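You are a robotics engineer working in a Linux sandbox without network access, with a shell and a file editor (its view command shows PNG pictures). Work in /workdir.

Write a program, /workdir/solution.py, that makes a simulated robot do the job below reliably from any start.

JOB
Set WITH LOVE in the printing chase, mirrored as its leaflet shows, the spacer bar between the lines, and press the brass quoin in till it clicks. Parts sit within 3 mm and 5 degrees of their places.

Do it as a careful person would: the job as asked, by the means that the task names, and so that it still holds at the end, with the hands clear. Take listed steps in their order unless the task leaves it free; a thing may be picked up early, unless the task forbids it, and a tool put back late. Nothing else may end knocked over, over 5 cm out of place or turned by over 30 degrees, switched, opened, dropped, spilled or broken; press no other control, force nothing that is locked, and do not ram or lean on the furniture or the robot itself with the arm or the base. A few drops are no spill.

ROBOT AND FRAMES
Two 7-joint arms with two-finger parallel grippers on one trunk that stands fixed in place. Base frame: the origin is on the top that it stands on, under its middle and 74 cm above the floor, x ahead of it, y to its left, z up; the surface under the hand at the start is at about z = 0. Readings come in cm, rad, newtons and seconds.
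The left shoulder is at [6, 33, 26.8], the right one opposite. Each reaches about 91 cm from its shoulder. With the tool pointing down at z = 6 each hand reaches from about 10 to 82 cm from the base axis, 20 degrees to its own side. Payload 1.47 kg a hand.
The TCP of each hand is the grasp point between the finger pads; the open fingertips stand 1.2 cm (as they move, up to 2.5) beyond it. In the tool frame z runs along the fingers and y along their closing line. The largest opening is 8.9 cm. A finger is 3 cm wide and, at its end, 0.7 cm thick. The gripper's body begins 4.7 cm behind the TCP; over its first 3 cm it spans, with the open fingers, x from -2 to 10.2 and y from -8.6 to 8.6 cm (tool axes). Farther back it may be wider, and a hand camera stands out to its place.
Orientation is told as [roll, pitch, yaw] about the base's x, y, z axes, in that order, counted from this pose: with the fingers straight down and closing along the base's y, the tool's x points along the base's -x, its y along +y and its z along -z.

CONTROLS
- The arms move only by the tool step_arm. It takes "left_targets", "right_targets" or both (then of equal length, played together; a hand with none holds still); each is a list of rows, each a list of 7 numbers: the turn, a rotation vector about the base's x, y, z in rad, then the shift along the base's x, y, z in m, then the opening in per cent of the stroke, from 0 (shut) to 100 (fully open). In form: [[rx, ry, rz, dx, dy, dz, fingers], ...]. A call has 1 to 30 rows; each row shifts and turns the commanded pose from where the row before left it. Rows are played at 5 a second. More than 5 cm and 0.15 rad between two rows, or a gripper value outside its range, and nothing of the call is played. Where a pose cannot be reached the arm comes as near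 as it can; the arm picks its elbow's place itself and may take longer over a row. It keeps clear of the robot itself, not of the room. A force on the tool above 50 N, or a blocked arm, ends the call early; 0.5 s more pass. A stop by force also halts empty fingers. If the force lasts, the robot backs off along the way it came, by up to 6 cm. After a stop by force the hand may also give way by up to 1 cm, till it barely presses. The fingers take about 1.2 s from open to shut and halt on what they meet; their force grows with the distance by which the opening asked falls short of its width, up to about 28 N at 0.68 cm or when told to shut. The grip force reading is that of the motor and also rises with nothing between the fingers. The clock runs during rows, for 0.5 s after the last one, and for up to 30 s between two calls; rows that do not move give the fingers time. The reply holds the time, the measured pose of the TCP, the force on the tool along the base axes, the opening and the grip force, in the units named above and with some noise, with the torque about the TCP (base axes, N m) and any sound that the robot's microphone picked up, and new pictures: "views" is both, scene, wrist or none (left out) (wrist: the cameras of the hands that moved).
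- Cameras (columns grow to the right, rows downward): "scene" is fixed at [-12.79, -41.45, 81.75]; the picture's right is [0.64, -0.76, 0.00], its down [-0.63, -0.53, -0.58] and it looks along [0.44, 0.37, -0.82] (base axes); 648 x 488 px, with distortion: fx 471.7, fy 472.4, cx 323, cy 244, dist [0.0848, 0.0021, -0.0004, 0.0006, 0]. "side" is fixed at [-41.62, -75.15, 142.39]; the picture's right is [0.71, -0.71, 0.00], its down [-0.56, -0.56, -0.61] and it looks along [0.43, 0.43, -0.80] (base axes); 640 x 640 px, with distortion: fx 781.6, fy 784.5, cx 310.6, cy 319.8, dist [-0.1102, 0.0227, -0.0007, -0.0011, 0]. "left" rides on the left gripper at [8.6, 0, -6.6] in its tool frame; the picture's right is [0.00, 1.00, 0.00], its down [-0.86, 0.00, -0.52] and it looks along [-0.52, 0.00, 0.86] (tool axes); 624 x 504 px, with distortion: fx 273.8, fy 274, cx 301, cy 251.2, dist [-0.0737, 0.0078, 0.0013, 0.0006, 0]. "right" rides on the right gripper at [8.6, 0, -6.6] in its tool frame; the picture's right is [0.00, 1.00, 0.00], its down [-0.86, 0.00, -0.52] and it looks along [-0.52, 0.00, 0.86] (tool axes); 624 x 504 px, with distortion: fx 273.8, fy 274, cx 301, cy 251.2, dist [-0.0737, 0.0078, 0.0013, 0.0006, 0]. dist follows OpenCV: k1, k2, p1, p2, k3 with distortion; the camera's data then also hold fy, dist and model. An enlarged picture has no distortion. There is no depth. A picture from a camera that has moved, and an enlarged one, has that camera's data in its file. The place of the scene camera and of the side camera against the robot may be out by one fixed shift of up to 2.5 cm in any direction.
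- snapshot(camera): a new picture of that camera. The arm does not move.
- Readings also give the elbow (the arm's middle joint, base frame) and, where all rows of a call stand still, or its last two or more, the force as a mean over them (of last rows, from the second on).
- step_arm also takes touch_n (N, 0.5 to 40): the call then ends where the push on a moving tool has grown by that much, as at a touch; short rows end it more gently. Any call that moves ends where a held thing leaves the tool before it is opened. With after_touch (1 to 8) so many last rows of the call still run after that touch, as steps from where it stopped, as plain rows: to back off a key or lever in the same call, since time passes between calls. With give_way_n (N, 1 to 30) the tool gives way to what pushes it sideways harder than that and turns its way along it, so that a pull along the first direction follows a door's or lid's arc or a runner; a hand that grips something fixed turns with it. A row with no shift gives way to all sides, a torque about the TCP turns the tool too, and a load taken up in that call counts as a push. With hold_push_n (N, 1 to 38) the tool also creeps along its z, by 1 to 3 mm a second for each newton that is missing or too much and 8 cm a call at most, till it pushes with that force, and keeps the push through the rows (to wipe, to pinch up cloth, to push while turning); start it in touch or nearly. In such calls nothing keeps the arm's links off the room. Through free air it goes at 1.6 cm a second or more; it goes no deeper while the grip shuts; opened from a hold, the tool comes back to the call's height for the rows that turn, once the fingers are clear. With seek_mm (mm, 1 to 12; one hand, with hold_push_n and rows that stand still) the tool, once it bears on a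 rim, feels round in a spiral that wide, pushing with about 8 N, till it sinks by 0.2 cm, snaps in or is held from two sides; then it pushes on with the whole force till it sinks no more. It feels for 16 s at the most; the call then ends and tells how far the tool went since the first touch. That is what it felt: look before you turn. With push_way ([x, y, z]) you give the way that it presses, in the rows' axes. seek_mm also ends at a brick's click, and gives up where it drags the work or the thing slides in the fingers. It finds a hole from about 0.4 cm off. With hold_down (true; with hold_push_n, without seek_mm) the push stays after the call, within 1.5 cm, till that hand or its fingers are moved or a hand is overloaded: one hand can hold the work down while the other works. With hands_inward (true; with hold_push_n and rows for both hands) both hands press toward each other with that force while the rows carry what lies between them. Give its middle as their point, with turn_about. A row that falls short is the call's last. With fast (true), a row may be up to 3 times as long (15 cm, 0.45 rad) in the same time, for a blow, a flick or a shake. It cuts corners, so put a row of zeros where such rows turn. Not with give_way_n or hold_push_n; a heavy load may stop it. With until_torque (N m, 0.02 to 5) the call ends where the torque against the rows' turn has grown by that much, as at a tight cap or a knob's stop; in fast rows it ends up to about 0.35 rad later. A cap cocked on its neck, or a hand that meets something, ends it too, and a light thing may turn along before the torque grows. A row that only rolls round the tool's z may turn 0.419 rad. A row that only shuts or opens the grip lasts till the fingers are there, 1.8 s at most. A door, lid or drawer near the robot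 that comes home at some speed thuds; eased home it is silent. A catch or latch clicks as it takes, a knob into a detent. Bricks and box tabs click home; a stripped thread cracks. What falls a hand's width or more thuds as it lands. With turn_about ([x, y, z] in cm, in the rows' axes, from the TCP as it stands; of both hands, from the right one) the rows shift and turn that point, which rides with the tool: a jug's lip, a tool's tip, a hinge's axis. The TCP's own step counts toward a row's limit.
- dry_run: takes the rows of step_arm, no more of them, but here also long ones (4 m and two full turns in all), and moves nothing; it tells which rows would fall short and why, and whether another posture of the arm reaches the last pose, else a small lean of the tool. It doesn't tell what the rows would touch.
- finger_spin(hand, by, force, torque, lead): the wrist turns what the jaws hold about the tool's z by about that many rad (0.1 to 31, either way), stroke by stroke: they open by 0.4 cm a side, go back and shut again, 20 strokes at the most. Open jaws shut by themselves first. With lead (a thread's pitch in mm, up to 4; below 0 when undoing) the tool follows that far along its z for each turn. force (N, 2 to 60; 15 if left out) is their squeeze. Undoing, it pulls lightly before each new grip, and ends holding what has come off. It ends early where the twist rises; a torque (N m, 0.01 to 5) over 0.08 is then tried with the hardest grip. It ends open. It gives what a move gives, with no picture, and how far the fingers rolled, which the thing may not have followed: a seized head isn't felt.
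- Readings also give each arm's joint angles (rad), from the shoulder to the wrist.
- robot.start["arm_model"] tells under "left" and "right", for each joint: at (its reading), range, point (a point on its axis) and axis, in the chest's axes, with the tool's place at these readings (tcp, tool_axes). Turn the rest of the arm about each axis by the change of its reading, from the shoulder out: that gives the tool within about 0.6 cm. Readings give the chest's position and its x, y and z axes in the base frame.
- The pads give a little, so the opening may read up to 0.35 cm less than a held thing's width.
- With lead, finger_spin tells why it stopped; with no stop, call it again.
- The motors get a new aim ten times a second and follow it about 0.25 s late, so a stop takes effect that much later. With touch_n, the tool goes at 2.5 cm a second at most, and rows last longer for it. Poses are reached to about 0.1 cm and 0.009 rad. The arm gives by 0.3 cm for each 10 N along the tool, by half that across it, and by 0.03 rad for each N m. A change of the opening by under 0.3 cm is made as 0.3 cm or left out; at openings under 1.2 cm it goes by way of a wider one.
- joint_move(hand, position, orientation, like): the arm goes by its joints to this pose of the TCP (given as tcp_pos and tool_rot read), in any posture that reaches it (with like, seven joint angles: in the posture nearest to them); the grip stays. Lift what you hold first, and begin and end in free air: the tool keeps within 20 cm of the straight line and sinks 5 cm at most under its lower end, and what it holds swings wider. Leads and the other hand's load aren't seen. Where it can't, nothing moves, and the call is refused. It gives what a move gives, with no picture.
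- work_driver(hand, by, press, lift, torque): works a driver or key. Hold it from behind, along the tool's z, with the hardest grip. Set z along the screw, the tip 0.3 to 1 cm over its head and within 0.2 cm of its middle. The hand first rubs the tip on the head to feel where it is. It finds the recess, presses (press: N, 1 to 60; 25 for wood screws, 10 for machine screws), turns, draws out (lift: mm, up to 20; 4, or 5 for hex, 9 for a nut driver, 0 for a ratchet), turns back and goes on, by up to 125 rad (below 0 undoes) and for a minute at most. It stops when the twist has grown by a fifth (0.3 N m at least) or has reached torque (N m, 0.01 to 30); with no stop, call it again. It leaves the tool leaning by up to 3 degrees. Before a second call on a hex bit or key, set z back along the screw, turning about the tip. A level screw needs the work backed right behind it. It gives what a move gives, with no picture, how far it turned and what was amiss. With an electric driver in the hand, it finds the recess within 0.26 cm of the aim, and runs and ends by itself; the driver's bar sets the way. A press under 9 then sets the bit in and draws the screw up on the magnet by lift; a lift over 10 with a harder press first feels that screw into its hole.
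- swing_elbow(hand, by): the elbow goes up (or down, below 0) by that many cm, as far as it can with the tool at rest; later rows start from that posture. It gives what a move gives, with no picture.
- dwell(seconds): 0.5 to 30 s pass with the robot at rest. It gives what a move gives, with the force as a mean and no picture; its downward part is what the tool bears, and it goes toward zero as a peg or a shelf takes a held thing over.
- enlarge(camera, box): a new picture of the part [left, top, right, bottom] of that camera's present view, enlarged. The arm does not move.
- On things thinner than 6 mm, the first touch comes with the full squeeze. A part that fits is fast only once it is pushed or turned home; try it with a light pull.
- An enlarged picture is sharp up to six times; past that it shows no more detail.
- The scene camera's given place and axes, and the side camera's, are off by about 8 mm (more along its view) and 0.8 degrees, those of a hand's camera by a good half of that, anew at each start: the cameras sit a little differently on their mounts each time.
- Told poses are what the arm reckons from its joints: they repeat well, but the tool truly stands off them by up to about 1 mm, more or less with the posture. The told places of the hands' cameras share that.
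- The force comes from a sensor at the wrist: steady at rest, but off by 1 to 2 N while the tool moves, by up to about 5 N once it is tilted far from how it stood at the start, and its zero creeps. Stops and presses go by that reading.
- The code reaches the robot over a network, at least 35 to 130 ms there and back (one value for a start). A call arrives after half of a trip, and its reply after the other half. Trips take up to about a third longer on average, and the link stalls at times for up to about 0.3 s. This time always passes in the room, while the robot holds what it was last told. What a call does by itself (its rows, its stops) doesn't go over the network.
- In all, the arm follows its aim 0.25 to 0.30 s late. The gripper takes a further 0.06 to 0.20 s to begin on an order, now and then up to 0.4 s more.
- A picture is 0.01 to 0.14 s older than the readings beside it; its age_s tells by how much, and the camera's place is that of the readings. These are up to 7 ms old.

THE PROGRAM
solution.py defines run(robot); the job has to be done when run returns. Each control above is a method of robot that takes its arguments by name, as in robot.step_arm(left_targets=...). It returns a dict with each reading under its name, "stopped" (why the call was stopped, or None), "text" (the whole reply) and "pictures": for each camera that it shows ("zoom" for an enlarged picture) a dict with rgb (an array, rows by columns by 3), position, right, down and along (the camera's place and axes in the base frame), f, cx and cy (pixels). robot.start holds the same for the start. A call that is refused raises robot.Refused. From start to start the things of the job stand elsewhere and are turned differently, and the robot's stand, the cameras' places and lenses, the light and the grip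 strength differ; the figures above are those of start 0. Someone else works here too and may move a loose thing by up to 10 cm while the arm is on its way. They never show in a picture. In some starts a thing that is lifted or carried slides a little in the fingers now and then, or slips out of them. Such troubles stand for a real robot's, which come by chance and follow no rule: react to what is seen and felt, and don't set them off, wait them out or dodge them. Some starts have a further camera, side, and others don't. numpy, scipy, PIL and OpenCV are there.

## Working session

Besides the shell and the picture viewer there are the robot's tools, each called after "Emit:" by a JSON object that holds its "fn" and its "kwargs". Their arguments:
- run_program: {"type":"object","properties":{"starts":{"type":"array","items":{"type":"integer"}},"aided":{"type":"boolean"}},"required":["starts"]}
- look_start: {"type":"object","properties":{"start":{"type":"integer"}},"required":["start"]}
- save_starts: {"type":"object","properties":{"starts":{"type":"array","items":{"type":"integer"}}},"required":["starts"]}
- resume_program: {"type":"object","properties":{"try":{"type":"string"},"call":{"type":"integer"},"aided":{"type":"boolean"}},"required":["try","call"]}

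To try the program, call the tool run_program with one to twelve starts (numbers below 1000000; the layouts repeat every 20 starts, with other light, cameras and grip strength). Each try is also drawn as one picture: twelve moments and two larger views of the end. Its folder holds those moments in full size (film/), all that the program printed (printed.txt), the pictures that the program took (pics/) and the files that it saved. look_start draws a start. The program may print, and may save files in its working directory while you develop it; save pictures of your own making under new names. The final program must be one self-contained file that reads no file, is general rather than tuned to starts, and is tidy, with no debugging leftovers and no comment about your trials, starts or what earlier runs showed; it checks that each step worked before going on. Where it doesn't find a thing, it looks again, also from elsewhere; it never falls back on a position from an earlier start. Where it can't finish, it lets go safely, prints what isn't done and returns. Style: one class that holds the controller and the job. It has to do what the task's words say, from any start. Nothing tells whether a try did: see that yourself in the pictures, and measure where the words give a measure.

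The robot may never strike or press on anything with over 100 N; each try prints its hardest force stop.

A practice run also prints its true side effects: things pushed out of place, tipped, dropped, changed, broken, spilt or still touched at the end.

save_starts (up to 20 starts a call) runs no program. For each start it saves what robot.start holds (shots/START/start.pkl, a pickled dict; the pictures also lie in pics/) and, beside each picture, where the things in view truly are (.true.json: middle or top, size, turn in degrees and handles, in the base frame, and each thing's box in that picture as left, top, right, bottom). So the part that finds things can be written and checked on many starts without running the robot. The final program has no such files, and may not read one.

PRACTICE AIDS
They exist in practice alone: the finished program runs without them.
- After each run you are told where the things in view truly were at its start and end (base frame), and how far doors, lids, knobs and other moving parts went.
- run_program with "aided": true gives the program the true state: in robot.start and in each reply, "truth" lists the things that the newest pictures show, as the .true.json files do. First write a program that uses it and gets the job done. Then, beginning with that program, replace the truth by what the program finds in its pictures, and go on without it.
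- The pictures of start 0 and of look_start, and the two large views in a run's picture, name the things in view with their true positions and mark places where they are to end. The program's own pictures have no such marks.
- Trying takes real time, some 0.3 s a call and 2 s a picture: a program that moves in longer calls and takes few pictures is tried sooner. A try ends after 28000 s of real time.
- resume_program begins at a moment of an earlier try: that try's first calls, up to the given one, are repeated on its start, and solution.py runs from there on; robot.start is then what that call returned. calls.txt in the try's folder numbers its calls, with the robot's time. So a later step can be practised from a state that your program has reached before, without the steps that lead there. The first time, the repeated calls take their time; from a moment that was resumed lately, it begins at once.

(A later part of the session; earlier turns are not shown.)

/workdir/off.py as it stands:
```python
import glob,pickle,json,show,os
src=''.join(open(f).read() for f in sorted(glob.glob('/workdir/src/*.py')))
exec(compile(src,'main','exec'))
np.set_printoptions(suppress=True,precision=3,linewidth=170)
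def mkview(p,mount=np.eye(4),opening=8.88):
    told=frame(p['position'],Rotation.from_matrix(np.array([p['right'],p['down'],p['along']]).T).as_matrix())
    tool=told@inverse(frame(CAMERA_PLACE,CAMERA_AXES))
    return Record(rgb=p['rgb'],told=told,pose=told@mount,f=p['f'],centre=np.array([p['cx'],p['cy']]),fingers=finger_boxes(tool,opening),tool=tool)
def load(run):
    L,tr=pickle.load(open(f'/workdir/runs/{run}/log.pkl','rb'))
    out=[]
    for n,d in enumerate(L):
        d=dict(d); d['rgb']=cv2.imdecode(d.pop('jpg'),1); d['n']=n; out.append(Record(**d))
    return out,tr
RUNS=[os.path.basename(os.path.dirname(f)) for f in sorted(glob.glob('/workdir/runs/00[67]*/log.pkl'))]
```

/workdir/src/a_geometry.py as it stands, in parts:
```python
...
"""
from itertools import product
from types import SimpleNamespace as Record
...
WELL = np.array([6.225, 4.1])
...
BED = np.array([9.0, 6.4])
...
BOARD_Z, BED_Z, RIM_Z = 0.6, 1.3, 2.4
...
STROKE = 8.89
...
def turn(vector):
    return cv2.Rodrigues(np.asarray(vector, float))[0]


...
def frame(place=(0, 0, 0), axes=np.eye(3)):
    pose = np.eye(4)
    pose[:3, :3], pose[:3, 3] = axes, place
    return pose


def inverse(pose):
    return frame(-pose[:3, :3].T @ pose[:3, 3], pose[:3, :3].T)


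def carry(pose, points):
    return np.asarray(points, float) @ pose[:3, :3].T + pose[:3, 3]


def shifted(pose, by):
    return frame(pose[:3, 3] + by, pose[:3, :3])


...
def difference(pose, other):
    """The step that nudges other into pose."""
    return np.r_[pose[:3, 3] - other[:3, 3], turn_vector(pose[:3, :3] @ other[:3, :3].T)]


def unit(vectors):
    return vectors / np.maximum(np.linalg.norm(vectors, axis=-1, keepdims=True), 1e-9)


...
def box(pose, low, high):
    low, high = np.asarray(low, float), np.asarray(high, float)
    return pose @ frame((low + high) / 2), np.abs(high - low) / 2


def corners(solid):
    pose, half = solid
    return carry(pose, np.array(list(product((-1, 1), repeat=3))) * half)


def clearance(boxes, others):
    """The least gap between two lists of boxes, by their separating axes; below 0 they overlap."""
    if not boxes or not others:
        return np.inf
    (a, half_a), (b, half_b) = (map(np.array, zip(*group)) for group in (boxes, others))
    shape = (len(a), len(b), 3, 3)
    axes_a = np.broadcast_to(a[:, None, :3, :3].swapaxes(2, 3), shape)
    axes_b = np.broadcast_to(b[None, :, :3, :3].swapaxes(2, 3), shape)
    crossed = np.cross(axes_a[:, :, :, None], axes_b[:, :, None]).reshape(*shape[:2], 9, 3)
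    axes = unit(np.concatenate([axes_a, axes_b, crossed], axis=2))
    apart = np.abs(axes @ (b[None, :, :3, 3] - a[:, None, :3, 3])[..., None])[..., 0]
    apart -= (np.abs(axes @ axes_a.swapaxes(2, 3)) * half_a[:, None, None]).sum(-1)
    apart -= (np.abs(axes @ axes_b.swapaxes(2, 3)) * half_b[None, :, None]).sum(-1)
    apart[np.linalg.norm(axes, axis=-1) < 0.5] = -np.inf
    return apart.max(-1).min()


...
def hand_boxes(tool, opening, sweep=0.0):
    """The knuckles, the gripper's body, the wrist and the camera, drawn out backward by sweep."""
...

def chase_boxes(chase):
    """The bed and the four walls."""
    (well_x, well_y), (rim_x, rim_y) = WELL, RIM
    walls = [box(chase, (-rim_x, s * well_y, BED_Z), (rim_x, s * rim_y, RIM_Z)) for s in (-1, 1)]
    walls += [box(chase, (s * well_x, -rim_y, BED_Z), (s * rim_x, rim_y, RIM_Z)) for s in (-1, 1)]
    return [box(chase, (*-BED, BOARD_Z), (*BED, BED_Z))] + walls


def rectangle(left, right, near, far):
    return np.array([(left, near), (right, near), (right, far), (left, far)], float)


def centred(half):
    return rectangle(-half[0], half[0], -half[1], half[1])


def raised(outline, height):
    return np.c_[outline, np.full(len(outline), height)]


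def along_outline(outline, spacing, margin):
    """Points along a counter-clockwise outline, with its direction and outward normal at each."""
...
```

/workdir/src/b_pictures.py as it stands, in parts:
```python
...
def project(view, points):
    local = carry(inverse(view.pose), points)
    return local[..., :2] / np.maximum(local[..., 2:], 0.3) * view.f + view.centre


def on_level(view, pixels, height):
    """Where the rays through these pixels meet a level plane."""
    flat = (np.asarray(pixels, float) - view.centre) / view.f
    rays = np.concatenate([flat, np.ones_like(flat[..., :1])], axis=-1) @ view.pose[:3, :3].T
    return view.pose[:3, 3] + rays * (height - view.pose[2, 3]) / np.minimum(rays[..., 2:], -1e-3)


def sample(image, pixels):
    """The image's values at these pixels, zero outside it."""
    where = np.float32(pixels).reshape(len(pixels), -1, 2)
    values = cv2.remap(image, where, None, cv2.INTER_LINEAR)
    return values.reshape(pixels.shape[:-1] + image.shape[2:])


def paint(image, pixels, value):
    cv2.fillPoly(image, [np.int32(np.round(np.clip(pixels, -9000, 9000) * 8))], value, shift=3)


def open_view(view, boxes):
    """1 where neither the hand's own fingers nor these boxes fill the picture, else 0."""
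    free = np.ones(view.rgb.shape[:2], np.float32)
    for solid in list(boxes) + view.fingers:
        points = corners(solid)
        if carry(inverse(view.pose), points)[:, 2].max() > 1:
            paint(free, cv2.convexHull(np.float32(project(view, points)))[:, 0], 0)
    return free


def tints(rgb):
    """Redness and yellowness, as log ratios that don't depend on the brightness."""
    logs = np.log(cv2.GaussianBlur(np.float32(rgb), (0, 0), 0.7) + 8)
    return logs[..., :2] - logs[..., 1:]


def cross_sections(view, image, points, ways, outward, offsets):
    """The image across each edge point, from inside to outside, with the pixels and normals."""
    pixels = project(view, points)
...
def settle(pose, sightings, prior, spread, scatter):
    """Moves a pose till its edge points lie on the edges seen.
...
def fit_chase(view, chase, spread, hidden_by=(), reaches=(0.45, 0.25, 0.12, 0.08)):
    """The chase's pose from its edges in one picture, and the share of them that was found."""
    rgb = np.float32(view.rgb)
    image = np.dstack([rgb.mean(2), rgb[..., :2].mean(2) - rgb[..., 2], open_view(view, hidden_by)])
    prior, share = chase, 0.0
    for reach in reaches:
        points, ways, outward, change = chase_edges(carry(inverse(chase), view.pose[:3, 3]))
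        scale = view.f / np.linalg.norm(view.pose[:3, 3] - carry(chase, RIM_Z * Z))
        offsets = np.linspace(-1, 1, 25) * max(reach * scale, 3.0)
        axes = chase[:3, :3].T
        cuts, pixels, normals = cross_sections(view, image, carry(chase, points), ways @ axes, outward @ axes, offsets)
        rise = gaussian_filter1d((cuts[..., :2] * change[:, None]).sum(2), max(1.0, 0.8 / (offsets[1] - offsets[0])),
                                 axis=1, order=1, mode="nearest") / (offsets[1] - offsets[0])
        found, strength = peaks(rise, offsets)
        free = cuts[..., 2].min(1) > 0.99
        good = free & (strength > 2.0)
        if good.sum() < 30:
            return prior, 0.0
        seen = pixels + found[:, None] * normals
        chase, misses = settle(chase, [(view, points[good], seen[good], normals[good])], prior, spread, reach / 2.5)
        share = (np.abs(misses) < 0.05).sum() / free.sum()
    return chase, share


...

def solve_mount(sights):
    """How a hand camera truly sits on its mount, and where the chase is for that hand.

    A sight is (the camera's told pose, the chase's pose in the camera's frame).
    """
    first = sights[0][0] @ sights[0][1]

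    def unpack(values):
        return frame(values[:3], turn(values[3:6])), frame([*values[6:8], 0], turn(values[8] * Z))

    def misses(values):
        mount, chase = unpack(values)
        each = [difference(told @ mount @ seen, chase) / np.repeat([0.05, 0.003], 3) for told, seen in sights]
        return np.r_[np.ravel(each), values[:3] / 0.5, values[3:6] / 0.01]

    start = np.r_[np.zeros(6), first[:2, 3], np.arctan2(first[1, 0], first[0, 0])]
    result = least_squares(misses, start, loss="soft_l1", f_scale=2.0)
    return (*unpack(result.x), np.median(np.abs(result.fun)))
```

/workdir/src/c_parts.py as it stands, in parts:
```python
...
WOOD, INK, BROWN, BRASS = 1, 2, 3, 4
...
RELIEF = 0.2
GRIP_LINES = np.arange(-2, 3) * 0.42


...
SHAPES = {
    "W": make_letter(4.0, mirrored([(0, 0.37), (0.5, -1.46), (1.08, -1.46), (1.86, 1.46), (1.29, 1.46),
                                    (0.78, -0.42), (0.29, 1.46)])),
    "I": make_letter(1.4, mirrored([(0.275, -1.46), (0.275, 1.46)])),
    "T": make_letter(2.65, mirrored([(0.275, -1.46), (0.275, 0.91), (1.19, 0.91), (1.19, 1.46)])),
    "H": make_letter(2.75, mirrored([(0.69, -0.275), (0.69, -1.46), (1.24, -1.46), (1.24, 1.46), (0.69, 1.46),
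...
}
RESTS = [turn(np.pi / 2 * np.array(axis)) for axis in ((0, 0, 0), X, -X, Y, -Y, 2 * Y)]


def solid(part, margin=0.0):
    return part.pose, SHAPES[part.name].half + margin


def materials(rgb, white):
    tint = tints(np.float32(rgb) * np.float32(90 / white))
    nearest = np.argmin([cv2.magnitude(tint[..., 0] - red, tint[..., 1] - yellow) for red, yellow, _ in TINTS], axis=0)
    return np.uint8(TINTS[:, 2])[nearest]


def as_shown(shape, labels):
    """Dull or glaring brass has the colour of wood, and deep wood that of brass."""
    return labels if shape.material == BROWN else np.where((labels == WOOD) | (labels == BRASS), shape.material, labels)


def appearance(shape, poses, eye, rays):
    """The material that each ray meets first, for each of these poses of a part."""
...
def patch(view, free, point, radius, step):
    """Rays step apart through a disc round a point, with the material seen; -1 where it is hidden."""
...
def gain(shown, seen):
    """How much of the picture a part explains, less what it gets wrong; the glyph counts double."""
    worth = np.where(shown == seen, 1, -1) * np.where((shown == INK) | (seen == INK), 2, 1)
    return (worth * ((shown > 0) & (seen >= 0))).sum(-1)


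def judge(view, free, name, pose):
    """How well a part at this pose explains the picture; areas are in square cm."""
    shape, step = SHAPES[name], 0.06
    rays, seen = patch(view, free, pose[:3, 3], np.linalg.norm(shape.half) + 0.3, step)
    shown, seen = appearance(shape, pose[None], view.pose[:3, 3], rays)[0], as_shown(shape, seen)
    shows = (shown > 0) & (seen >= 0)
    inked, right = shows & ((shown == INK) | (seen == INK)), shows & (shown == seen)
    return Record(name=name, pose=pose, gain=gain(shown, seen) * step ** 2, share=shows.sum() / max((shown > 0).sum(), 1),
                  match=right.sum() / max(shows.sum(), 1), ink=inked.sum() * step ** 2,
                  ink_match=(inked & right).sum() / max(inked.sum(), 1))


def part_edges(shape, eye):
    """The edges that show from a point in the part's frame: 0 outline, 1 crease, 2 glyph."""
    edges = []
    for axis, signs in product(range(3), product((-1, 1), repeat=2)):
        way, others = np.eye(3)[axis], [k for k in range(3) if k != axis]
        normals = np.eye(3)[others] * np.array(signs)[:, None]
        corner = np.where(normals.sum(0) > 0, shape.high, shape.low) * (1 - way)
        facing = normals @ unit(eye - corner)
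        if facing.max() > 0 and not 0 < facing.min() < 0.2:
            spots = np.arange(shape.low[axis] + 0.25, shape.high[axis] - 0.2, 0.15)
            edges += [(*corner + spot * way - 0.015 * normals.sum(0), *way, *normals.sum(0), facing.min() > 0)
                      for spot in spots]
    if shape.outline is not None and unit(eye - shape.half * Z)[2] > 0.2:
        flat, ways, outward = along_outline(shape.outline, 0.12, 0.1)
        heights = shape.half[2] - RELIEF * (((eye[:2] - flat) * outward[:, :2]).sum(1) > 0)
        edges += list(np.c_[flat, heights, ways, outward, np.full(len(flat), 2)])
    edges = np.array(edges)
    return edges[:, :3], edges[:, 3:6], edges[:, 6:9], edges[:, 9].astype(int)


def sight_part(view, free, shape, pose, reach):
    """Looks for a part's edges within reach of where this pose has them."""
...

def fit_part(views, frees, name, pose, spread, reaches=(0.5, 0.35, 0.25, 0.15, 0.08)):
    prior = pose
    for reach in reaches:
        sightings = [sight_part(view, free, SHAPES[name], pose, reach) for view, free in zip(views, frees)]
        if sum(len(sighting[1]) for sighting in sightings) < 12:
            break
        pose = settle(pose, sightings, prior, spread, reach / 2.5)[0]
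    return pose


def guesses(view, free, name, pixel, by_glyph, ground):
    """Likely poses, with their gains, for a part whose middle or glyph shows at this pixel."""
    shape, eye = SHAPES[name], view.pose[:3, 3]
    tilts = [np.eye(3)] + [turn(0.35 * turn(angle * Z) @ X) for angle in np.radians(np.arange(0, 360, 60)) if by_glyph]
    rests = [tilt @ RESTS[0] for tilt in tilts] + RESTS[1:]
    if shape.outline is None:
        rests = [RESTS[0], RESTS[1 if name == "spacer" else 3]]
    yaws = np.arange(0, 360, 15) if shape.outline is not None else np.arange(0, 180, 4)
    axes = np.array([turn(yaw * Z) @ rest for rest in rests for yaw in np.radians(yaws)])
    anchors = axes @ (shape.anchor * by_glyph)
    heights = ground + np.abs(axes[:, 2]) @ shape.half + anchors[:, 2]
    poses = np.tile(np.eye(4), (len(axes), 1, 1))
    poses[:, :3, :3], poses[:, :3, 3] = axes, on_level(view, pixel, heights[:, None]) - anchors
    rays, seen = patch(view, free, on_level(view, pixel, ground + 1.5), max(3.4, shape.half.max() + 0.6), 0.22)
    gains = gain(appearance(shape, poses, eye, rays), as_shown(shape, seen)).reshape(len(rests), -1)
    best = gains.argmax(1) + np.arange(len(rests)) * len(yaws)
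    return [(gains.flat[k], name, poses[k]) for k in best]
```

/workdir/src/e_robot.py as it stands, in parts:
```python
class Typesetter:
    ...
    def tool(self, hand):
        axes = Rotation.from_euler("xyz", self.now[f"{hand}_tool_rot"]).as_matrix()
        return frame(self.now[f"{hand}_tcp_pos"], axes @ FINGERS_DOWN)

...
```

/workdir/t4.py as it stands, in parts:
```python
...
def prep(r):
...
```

```bash
cd /workdir && cat >> src/b_pictures.py <<'E'


# ---------------------------------------------------------------- the leaflet in two pictures

def matched_points(first, second):
    """The places of the details that two pictures have in common."""
    sift = cv2.SIFT_create(contrastThreshold=0.02)
    (keys, marks), (other_keys, other_marks) = (
        sift.detectAndCompute(cv2.cvtColor(view.rgb, cv2.COLOR_RGB2GRAY), np.uint8(open_view(view, [])))
        for view in (first, second))
    if min(len(keys), len(other_keys)) < 2:
        return np.zeros((0, 3))
    pairs = [best for best, rival in cv2.BFMatcher().knnMatch(marks, other_marks, 2) if best.distance < 0.8 * rival.distance]
    pixels = np.reshape([(keys[pair.queryIdx].pt, other_keys[pair.trainIdx].pt) for pair in pairs], (-1, 2, 2))
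    one, other = (unit(np.c_[(pixels[:, k] - view.centre) / view.f, np.ones(len(pixels))]) @ view.pose[:3, :3].T
                  for k, view in enumerate((first, second)))
    baseline, normal = second.pose[:3, 3] - first.pose[:3, 3], np.cross(one, other)
    lengths = (np.cross(baseline, other) * normal).sum(1) / np.maximum((normal ** 2).sum(1), 1e-9)
    meet = (np.abs(unit(normal) @ baseline) < 0.25) & (lengths > 15) & (lengths < 70)
    return (first.pose[:3, 3] + lengths[:, None] * one)[meet]


def find_leaflet(first, second):
    """The leaflet's sheet as a box, from the plane that its print lies in; None if there is none."""
    points = matched_points(first, second)
    points = points[points[:, 2] > 2.5]
    if len(points) < 25:
        return None
    trios = points[np.random.default_rng(0).integers(len(points), size=(400, 3))]
    normals = unit(np.cross(trios[:, 1] - trios[:, 0], trios[:, 2] - trios[:, 0]))
    near = np.abs(((points - trios[:, :1]) * normals[:, None]).sum(2)) < 0.3
    points = points[near[np.argmax(near.sum(1) * (np.abs(np.abs(normals[:, 2]) - 0.5) < 0.3))]]
    if len(points) < 25:
        return None
    middle = points.mean(0)
    front = np.linalg.svd(points - middle, full_matrices=False)[2][2]
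    front *= np.sign(front[2])
    right = unit(np.cross(Z, front))
    up = np.cross(front, right)
    sheet = frame(middle - up * middle[2] / up[2], np.c_[right, up, front])
    along = (points - middle) @ right
    slack = max(1.0, LEAFLET[0] - np.ptp(along))
    return box(sheet, (along.min() - slack, 0, -0.4), (along.max() + slack, LEAFLET[1], 0.1))
E
sed -i 's/^BRASS_STRIP = .*/&\nLEAFLET = (42.0, 31.0)/' src/a_geometry.py
cat > t5.py <<'E'
exec(open('t4.py').read().split("if __name__")[0])
ims=[]
for r in RUNS:
    L,tr,chase=prep(r)
    V=[v for v in L if v.by[0]=='run'][:2]
    b=find_leaflet(*V); t=tr['greeting leaflet']
    if b is None: print(r,'none',len(matched_points(*V))); continue
    pose,half=b; foot=carry(pose,[0,-half[1],half[2]-.1]); yaw=np.radians(t['yaw'])
    ty=turn(yaw*Z); l=(foot-t['centre'])@ty
    print(r,len(matched_points(*V)),'foot in true frame',l[:2],'halfw %.1f'%half[0],'dyaw %.1f lean %.1f'%(np.degrees(np.arctan2(pose[1,0],pose[0,0]))-t['yaw'],np.degrees(np.arcsin(pose[2,2]))))
    for v in (V[0],[v for v in L if v.by[0]=='run' and v.point is None][2]):
        im=v.rgb.copy(); cv2.polylines(im,[np.int32(cv2.convexHull(np.float32(project(v,corners(b)))))],True,(255,0,0),1)
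        for s in v.fingers+hand_boxes(v.tool,8.88)[:1]+hand_boxes(v.tool,8.88)[4:]: cv2.polylines(im,[np.int32(cv2.convexHull(np.float32(project(v,corners(s)))))],True,(0,255,0),1)
        ims.append(im)
show.sheet(ims[:6],'v/s.png',3,1)
E
python3 t5.py
```

```text
006_start4 214 foot in true frame [ -2.207 -10.579] halfw 23.3 dyaw 0.6 lean 30.2
006_start7 237 foot in true frame [-1.45  -9.999] halfw 23.6 dyaw 0.6 lean 29.8
007_start100 209 foot in true frame [ -0.048 -10.103] halfw 24.1 dyaw -0.6 lean 30.0
007_start121 193 foot in true frame [  0.181 -10.266] halfw 21.9 dyaw 0.2 lean 29.9
007_start142 309 foot in true frame [ 0.707 -9.956] halfw 21.9 dyaw 0.1 lean 29.9
007_start163 239 foot in true frame [ -0.991 -10.323] halfw 22.7 dyaw 0.6 lean 30.1
007_start185 262 foot in true frame [  0.274 -10.228] halfw 22.5 dyaw -0.5 lean 29.9
007_start206 221 foot in true frame [  1.848 -10.126] halfw 22.5 dyaw -0.6 lean 29.8
007_start228 285 foot in true frame [ 0.588 -9.985] halfw 21.6 dyaw 0.4 lean 29.9
007_start252 259 foot in true frame [ -0.004 -10.197] halfw 24.1 dyaw -0.2 lean 29.9
007_start274 199 foot in true frame [ -0.666 -10.211] halfw 23.4 dyaw 0.1 lean 29.9
007_start295 189 foot in true frame [  1.736 -10.159] halfw 22.5 dyaw 0.0 lean 30.1
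007_start316 212 foot in true frame [-0.43  -9.943] halfw 22.5 dyaw 0.1 lean 30.0
007_start339 277 foot in true frame [ -0.723 -10.103] halfw 23.8 dyaw -0.4 lean 30.1
```

View /workdir/v/s.png

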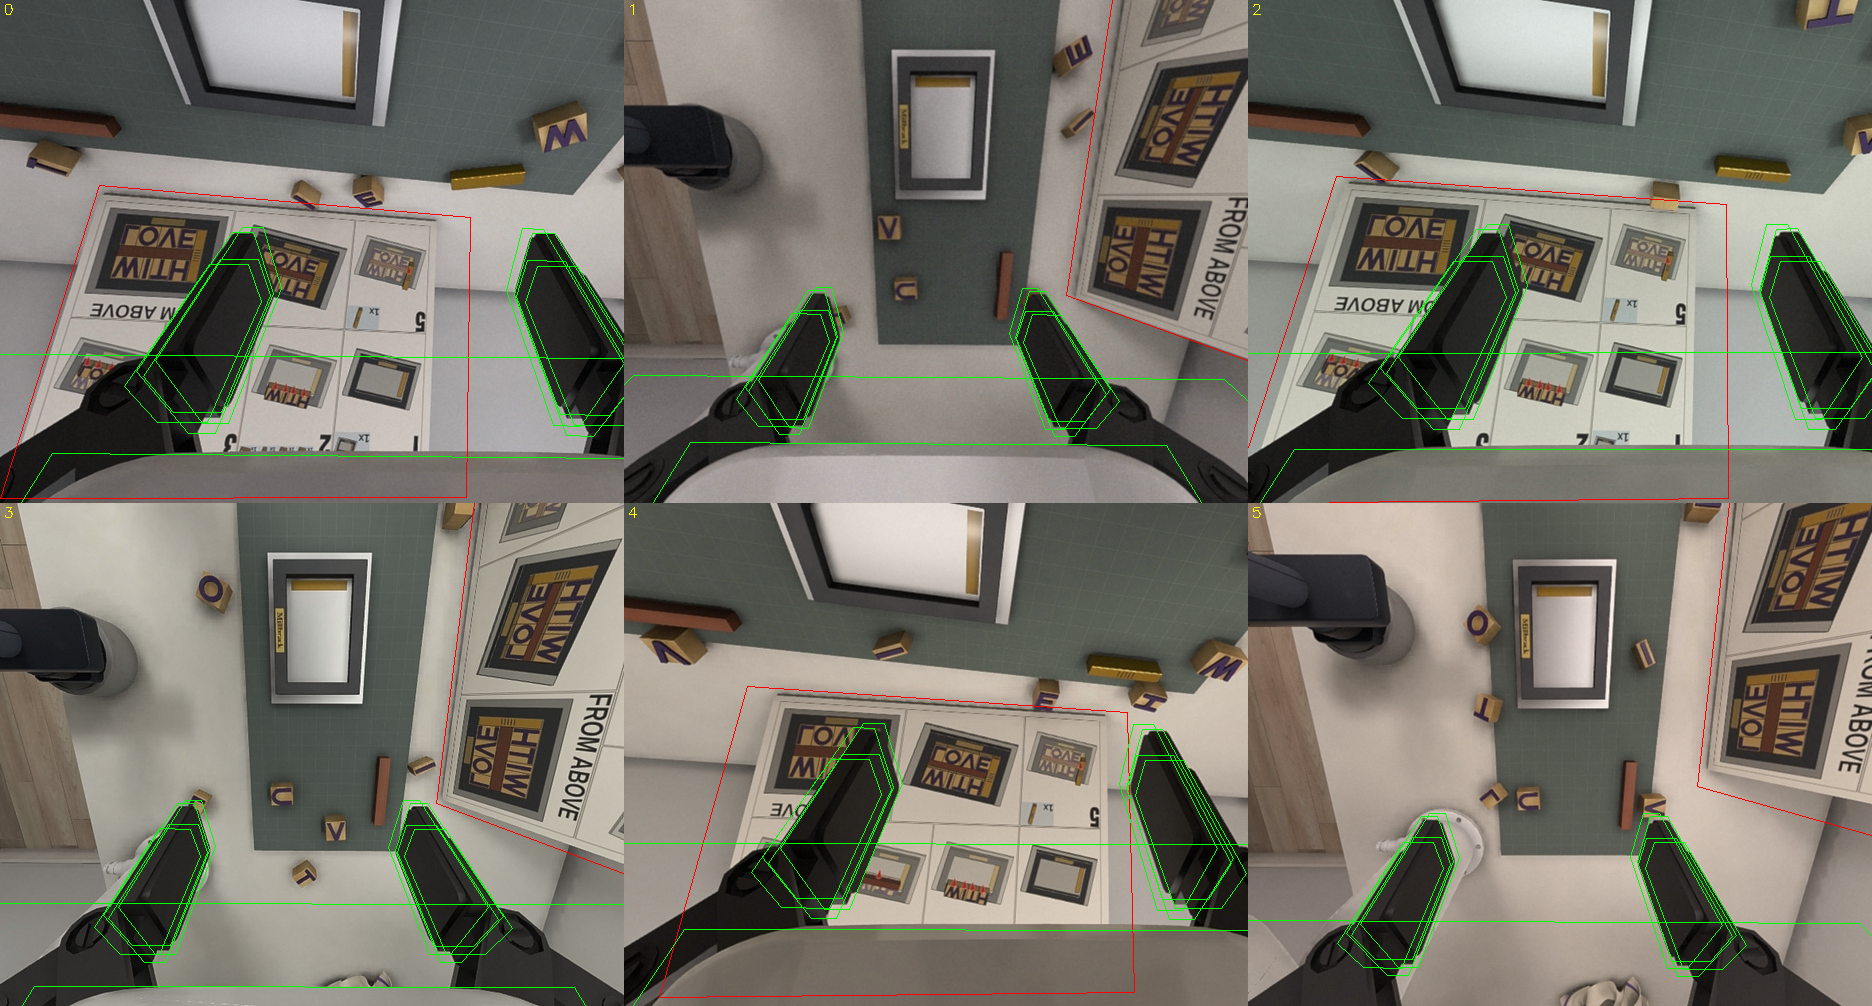

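```bash
cd /workdir && cat > t6.py <<'E'
exec(open('t4.py').read().split("if __name__")[0])
ims=[]
for r in RUNS:
    L,tr,chase=prep(r)
    for v in L:
        if not hasattr(v,'truth') or 'quoin' not in v.truth['name']: continue
        v.labels=materials(v.rgb,v.white); free=open_view(v,[])
        G=guesses(v,free,'quoin',project(v,np.array(v.truth['centre'])),False,.6)
        j=max([judge(v,free,n,fit_part([v],[free],n,p,np.array([1,1,.5,.3,.3,.3]))) for g,n,p in G],key=lambda j:j.gain)
        g=np.stack(np.meshgrid(np.arange(-2,2,.02),np.arange(-.8,.8,.02),[1.0]),-1)[:,:,0][...,[1,0,2]]
        im=sample(v.rgb,project(v,carry(j.pose,g))); ims.append(im)
        p=np.log(im[28:52].astype(float).mean((0,2))+8); ys=np.arange(-2,2,.02); m=np.abs(ys)<1.1
        f=[(abs(((p[m]-p[m].mean())*np.exp(2j*np.pi*ys[m]/q)).mean()),q) for q in np.arange(.3,.6,.01)]
        print(r,np.round(max(f),3),round(v.f/np.linalg.norm(v.pose[:3,3]-j.pose[:3,3])),round(j.pose[2,2],2))
show.sheet(ims,'v/s.png',6,1.3)
E
python3 t6.py
```

```text
006_start4 [0.001 0.57 ] 28 -0.01
006_start4 [0.003 0.55 ] 21 -0.06
006_start7 [0.162 0.4  ] 23 1.0
007_start100 [0.168 0.41 ] 23 1.0
007_start121 [0.158 0.41 ] 24 1.0
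007_start142 [0.164 0.4  ] 24 1.0
007_start163 [0.182 0.4  ] 24 1.0
007_start185 [0.132 0.41 ] 24 1.0
007_start206 [0.153 0.4  ] 24 1.0
007_start228 [0.108 0.4  ] 24 1.0
007_start252 [0.199 0.41 ] 24 1.0
007_start274 [0.173 0.4  ] 24 1.0
007_start295 [0.185 0.41 ] 23 1.0
007_start316 [0.151 0.41 ] 23 1.0
007_start339 [0.164 0.41 ] 22 1.0
```

View /workdir/v/s.png

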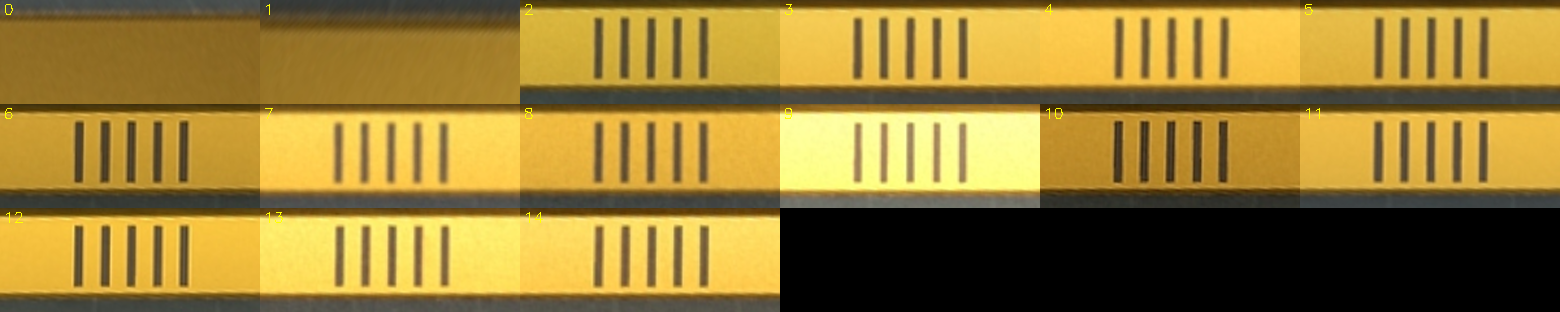

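```bash
cd /workdir && python3 - <<'E'
import re
p='src/a_geometry.py'; s=open(p).read()
a=s.index('def clearance'); b=s.index('def chase_boxes')
s=s[:a]+'''def separation(boxes, others):
    """The gap from each box to each other one, below 0 where they overlap, and the way across it."""
    (a, half_a), (b, half_b) = (map(np.array, zip(*group)) for group in (boxes, others))
    shape = (len(a), len(b), 3, 3)
    axes_a = np.broadcast_to(a[:, None, :3, :3].swapaxes(2, 3), shape)
    axes_b = np.broadcast_to(b[None, :, :3, :3].swapaxes(2, 3), shape)
    crossed = np.cross(axes_a[:, :, :, None], axes_b[:, :, None]).reshape(*shape[:2], 9, 3)
    ways = unit(np.concatenate([axes_a, axes_b, crossed], axis=2))
    apart = ways @ (b[None, :, :3, 3] - a[:, None, :3, 3])[..., None]
    gaps = np.abs(apart[..., 0]) - (np.abs(ways @ axes_a.swapaxes(2, 3)) * half_a[:, None, None]).sum(-1)
    gaps -= (np.abs(ways @ axes_b.swapaxes(2, 3)) * half_b[None, :, None]).sum(-1)
    gaps[np.linalg.norm(ways, axis=-1) < 0.5] = -np.inf
    return gaps.max(-1), np.take_along_axis(ways * np.sign(apart), gaps.argmax(-1)[..., None, None], 2)[:, :, 0]


def clearance(boxes, others):
    return separation(boxes, others)[0].min() if boxes and others else np.inf


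def within(reach, solid, others):
    return [other for other, gap in zip(others, separation([solid], others)[0][0]) if gap < reach]


def in_front(eye, solid, others):
    """Those of the other boxes that may hide this one from the eye."""
    pose, half = solid
    return [other for other, way in zip(others, separation([solid], others)[1][0])
            if (eye - pose[:3, 3]) @ way > np.abs(way @ pose[:3, :3]) @ half]


def fingertip(opening):
    """How far the fingertips stand beyond the TCP; the fingers swing on 5.5 cm links."""
    return np.sqrt(5.5 ** 2 - (3.55 - (STROKE - opening) / 2) ** 2) - 3.0


def finger_boxes(tool, opening):
    """The pads and their backing."""
    tip, inner = fingertip(opening), opening / 2
    return [box(tool, (-width, side * inner, tip - 4.3), (width, side * (inner + depth), tip - short))
            for side in (-1, 1) for width, depth, short in ((1.55, 0.7, 0.0), (0.9, 1.25, 0.8))]


def hand_boxes(tool, opening):
    """The knuckles, the gripper's body, the wrist, the camera and its bracket."""
    tip, span = fingertip(opening), opening / 2 + 4.3
    return [box(tool, low, high) for low, high in (
        ((-1.7, -span, -8.0), (1.7, span, tip - 4.2)), ((-2.0, -5.4, -13.0), (2.0, 5.4, -4.7)),
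        ((-5.6, -4.6, -26.0), (4.6, 4.6, -7.7)), ((7.0, -1.7, -9.0), (10.4, 1.7, -4.7)),
        ((3.0, -1.2, -16.0), (10.0, 1.2, -8.0)))]


'''+s[b:]
s=s.replace("from itertools import product","from itertools import combinations, product")
open(p,'w').write(s)

p='src/b_pictures.py'; s=open(p).read()
a=s.index('def open_view'); b=s.index('def tints')
s=s[:a]+'''def open_view(view, boxes):
    """1 where none of these boxes fills the picture, else 0."""
    free = np.ones(view.rgb.shape[:2], np.float32)
    border = np.float32(rectangle(-2, free.shape[1] + 2, -2, free.shape[0] + 2))
    for solid in boxes:
        points = corners(solid)
        depths = carry(inverse(view.pose), points)[:, 2] - 1.5
        cuts = [points[i] + (points[k] - points[i]) * depths[i] / (depths[i] - depths[k])
                for i, k in combinations(range(8), 2) if depths[i] * depths[k] < 0]
        if cuts or depths[0] > 0:
            hull = cv2.convexHull(np.float32(project(view, [*points[depths > 0], *cuts])))
            area, shown = cv2.intersectConvexConvex(hull, border)
            if area > 0:
                paint(free, shown[:, 0], 0)
    return free


'''+s[b:]
s=s.replace("np.int32(np.round(np.clip(pixels, -9000, 9000) * 8))","np.int32(np.round(pixels * 8))")
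s=s.replace("open_view(view, [])","open_view(view, view.fingers)").replace("open_view(view, hidden_by)","open_view(view, view.fingers + list(hidden_by))")
s=s.replace('''def solve_mount(''','''def board_colour(view, chase):
    """The colour that this camera gives the board, round the chase."""
    flat = np.vstack([along_outline(centred(BED + margin), 0.3, 0)[0] for margin in (1.5, 2.5, 3.5)])
    pixels = project(view, carry(chase, raised(flat, BOARD_Z)))
    return np.median(sample(view.rgb, pixels)[sample(open_view(view, view.fingers), pixels) > 0.99], axis=0)


def solve_mount(''')
open(p,'w').write(s)

p='src/c_parts.py'; s=open(p).read()
s=s.replace("GRIP_LINES = np.arange(-2, 3) * 0.42\n","LINE_PITCH = 0.4\n")
s=s.replace('RESTS = [','LETTERS = [name for name, shape in SHAPES.items() if shape.outline is not None]\nRESTS = [')
s=s.replace('''def solid(part, margin=0.0):
    return part.pose, SHAPES[part.name].half + margin
''','''LOOSE = np.array([1.0, 1.0, 0.6, 0.3, 0.3, 0.3])


def block(part, margin=0.0):
    return part.pose, SHAPES[part.name].half + margin
''').replace("2 * Y)]\n\n\nLOOSE","2 * Y)]\nLOOSE")
a=s.index('def judge'); b=s.index('def part_edges')
s=s[:a]+'''def areas(view, free, shape, pose, step=0.06):
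    """In square cm: the gain, the part, what shows of it, what of that is right, and the same two for the glyph."""
    rays, seen = patch(view, free, pose[:3, 3], np.linalg.norm(shape.half) + 0.3, step)
    shown, seen = appearance(shape, pose[None], view.pose[:3, 3], rays)[0], as_shown(shape, seen)
    shows = (shown > 0) & (seen >= 0)
    inked, right = shows & ((shown == INK) | (seen == INK)), shows & (shown == seen)
    return np.r_[gain(shown, seen), np.sum([shown > 0, shows, right, inked, inked & right], axis=1)] * step ** 2


def facing(view, pose):
    """The cosine of the angle at which the camera sees a part's top."""
    return unit(view.pose[:3, 3] - pose[:3, 3]) @ pose[:3, 2]


def shows_lines(view, free, pose):
    """Whether the quoin's grip lines show on the face that this pose has for its top."""
    along = np.arange(-2.5, 2.5, 0.05) * LINE_PITCH
    points = np.stack(np.meshgrid([-0.3, 0, 0.3], along, SHAPES["quoin"].half[2]), -1)[:, :, 0]
    pixels = project(view, carry(pose, points))
    light = np.log(sample(np.float32(view.rgb), pixels).mean(1) + 8)
    ripple = np.abs(np.exp(2j * np.pi * along / LINE_PITCH) @ light).max() / len(along)
    return facing(view, pose) > 0.25 and sample(free, pixels).min() > 0.99 and ripple > 0.04


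'''+s[b:]
s=s.replace("        facing = normals @ unit(eye - corner)\n        if facing.max() > 0 and not 0 < facing.min() < 0.2:","        fronts = normals @ unit(eye - corner)\n        if fronts.max() > 0 and not 0 < fronts.min() < 0.2:").replace("facing.min() > 0)","fronts.min() > 0)")
a=s.index('def fit_part'); b=s.index('def guesses')
s=s[:a]+'''def fit_part(sights, name, pose, spread=LOOSE):
    """Fits a part to some pictures, each with its free pixels, and tells how well that went.

    found: it is there. sure: its glyph or its grip lines show, so its name and its top are known.
    """
    shape, prior = SHAPES[name], pose
    for reach in (0.5, 0.35, 0.25, 0.15, 0.08):
        sightings = [sight_part(view, free, shape, pose, reach) for view, free in sights]
        if sum(len(sighting[1]) for sighting in sightings) < 12:
            break
        pose = settle(pose, sightings, prior, spread, reach / 2.5)[0]
    score, whole, shows, right, inked, inked_right = sum(areas(view, free, shape, pose) for view, free in sights)
    found = shows > 0.25 * whole and right > 0.82 * shows and inked_right >= 0.75 * inked - 0.25 * len(sights)
    if name == "spacer":
        sure = True
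        score *= 1.04 if abs(pose[2, 2]) > 0.9 else 1.0
    elif name == "quoin":
        sure = any(shows_lines(view, free, pose) for view, free in sights)
        score *= 1.3 if sure else 1.0 - 0.02 * sum(facing(view, pose) > 0.25 for view, _ in sights)
    else:
        sure = inked_right > 0.8 and any(facing(view, pose) > 0.5 for view, _ in sights)
    return Record(name=name, pose=pose, score=score, share=shows / max(whole, 1e-3), found=found, sure=found and sure)


def best_fit(sights, options, count=6):
    """Fits the most promising of some (gain, name, pose) and gives the best."""
    options = sorted(options, key=lambda option: -option[0])[:count]
    return max((fit_part(sights, name, pose) for _, name, pose in options), key=lambda part: part.score)


def look_alikes(sights, part):
    """Every (gain, name, pose) that would fill about the same space as this part."""
    size, options = SHAPES[part.name].half, []
    for name, rest, quarter in product(LETTERS if part.name in LETTERS else [part.name], RESTS, range(4)):
        axes = turn(quarter * np.pi / 2 * Z) @ rest
        if np.abs(np.abs(axes) @ SHAPES[name].half - size).max() < 0.35 and (name in LETTERS or axes[:2, :2].trace() > 0.5):
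            pose = part.pose @ frame(axes=axes)
            options.append((sum(areas(view, free, SHAPES[name], pose, 0.1)[0] for view, free in sights), name, pose))
    return options


def patches(view, mask, least):
    """The middle pixel, the place and the radius of each patch of the mask that has least square cm."""
    mask = cv2.morphologyEx(np.uint8(mask), cv2.MORPH_CLOSE, np.ones((3, 3), np.uint8))
    _, _, stats, middles = cv2.connectedComponentsWithStats(mask)
    for (_, _, width, height, area), pixel in zip(stats[1:], middles[1:]):
        point = on_level(view, pixel, 1.8)
        scale = view.f / carry(inverse(view.pose), point)[2]
        if area > least * scale ** 2:
            yield pixel, point, np.hypot(width, height) / 2 / scale


'''+s[b:]
s=s.replace("def guesses(view, free, name, pixel, by_glyph, ground):","def guesses(view, free, name, pixel, by_glyph, ground):")
open(p,'w').write(s)
E
cat > src/d_grips.py <<'E'


# ---------------------------------------------------------------- places and grips

LINES = ("WITH", "LOVE")
ORDER = [*LINES[0], "spacer", *LINES[1], "quoin"]
HALF_TURN = frame(axes=turn(np.pi * Z))
REVERSIBLE = ("I", "H", "O", "spacer", "quoin")


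def lay_out():
    """Each part's place in the chase. Mirrored lines run from the right wall to the left."""
    middles = {"spacer": (WELL[0] - 0.08 - SHAPES["spacer"].half[0], 0.05), "quoin": (-5.45, 0.0)}
    for line, y in zip(LINES, (2.46, -2.42)):
        edge = WELL[0]
        for name in line:
            middles[name] = (edge - 0.015 - SHAPES[name].half[0], y)
            edge = middles[name][0] - SHAPES[name].half[0]
    return {name: frame((x, y, BED_Z + SHAPES[name].half[2])) for name, (x, y) in middles.items()}


PLACES = lay_out()


def twins(name):
    """The turns that leave a part looking the same."""
    turns = [np.eye(4), HALF_TURN][:1 + (name in REVERSIBLE)]
    return turns + [frame(axes=RESTS[5]) @ each for each in turns if name == "spacer"]


def misplacement(name, pose):
    """How far (cm, rad) a pose in the chase's frame is off the part's place."""
    steps = [difference(pose @ twin, PLACES[name]) for twin in twins(name)]
    step = min(steps, key=lambda step: np.linalg.norm(step[3:]))
    return np.linalg.norm(step[:3]), np.linalg.norm(step[3:])


def way_in(name):
    """The shifts from its place by which a part comes down.

    Parts come down clear of their neighbours and slide up to them. The second line and the quoin
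    have a narrow slot: they lean on the taller side of it before they pass the lower one.
    The spacer stops short by the room for a finger and is pushed up afterward.
    """
    if name == "spacer":
        return [(-0.3, -1.55, 3.2), (-0.3, -1.55, 0.1), (0, -1.55, 0.1), (0, -1.55, 0)]
    if name == "quoin":
        return [(-0.3, 0, 3.2), (-0.3, 0, 1.35), (0.15, 0, 1.35), (0.04, 0, 1.0), (0.04, 0, 0)]
    if name in LINES[0]:
        return [(-0.4, -0.35, 3.2), (-0.4, -0.35, 0.1), (0, 0, 0.1), (0, 0, 0)]
    return [(-0.4, -0.3, 3.2), (-0.4, -0.3, 1.25), (-0.4, 0.05, 1.25), (-0.4, 0.02, 0.9), (-0.4, 0.02, 0.1),
            (0, 0, 0.1), (0, 0, 0)]


def grip_pose(half, closing, down, pitch, offset, depth):
    """The tool in a part's frame, with its fingertips depth beyond the part's middle."""
    axes = turn(pitch * closing) @ np.c_[np.cross(closing, down), closing, down]
    return frame(axes @ (offset, 0, depth - fingertip(2 * np.abs(closing) @ half)), axes)


def grip_width(name, grip):
    return 2 * SHAPES[name].half[np.abs(grip[:3, 1]).argmax()]


def hold_quality(name, grip):
    """The area of a pad that lies on the part, less for a hold far off its middle."""
    flat = np.array(list(product(np.arange(-1.45, 1.5, 0.1), np.arange(-2.95, 0, 0.1) + fingertip(grip_width(name, grip)))))
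    pad = np.c_[flat[:, 0], np.zeros(len(flat)), flat[:, 1]]
    points, shape = carry(grip, pad), SHAPES[name]
    touching = points[((points > shape.low) & (points < shape.high)).all(1)]
    return len(touching) * 0.01 / (1 + 0.5 * np.sum(touching.mean(0) ** 2)) if len(touching) else 0.0


def setting_grips(name):
    """Grips that keep the fingertips over the walls and the spacer, and off the neighbour to the right."""
    half = SHAPES[name].half
    tips = 1.75 if name == "spacer" else 2.85 if name in LINES[1] else 2.55
    most = half[0] - 1.75 if name not in (LINES[0][0], LINES[1][0]) else half[0] + 1.1
    asides = [x for x in (min(most, 0.0), -0.5, 0.5, -1.0, 1.0) if x <= most]
    if name == "spacer":
        asides = [0.0, -1.0, 1.0, -2.0, 2.0]
    return [grip_pose(half, sign * Y, -Z, 0.0, sign * -aside, PLACES[name][2, 3] - tips)
            for sign, aside in product((1, -1), asides)]


def free_grips(part, pitches):
    """Grips from above, square on a part however it lies, or pitched about the closing line."""
    half, upward = SHAPES[part.name].half, np.abs(part.pose[2, :3]).argmax()
    down = -np.eye(3)[upward] * np.sign(part.pose[2, upward])
    offsets = (0, -1.2, 1.2, -2.4, 2.4) if part.name == "spacer" else (0, -0.55, 0.55, -0.8, 0.8, -1.2, 1.2)
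    return [grip_pose(half, sign * np.eye(3)[axis], down, pitch, offset, depth)
            for axis in range(3) if axis != upward and half[axis] < 4.1
            for sign, pitch, offset, depth in product((1, -1), pitches, offsets, (0.4, 0.1, -0.15, -0.35))]


def backed(tool, by):
    """The tool drawn up as straight as it can go in the plane of its pads."""
    return shifted(tool, by * unit(Z - tool[2, 1] * tool[:3, 1]))


def room(tool, opening, obstacles):
    """The least gap round the fingers as they come down to this pose; the hand's bulk needs more."""
    tools = [backed(tool, by) for by in (0, 1.5, 5)]
    return min(clearance([each for at in tools for each in finger_boxes(at, opening)], obstacles),
               clearance([each for at in tools for each in hand_boxes(at, opening)], obstacles) - 0.1)


def best_opening(tool, width, obstacles):
    """The opening that leaves most room both inside and outside the fingers, and that room."""
    best = (-np.inf, 0.0)
    for opening in np.minimum(width + np.array([1.6, 1.0, 0.6]), STROKE):
        if best[0] < (opening - width) / 2:
            best = max(best, (min(room(tool, opening, obstacles), (opening - width) / 2), opening))
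    return best[::-1]


def release_height(tool, width, obstacles):
    """How far short of this pose the hand has to stop for the fingers to stay clear."""
    for height in np.arange(0, 1.2, 0.05):
        if min(room(shifted(tool, height * Z), min(width + extra, STROKE), obstacles) for extra in (0, 0.5)) > 0.04:
            return height
    return np.inf
E
```

```text
(no output)
```

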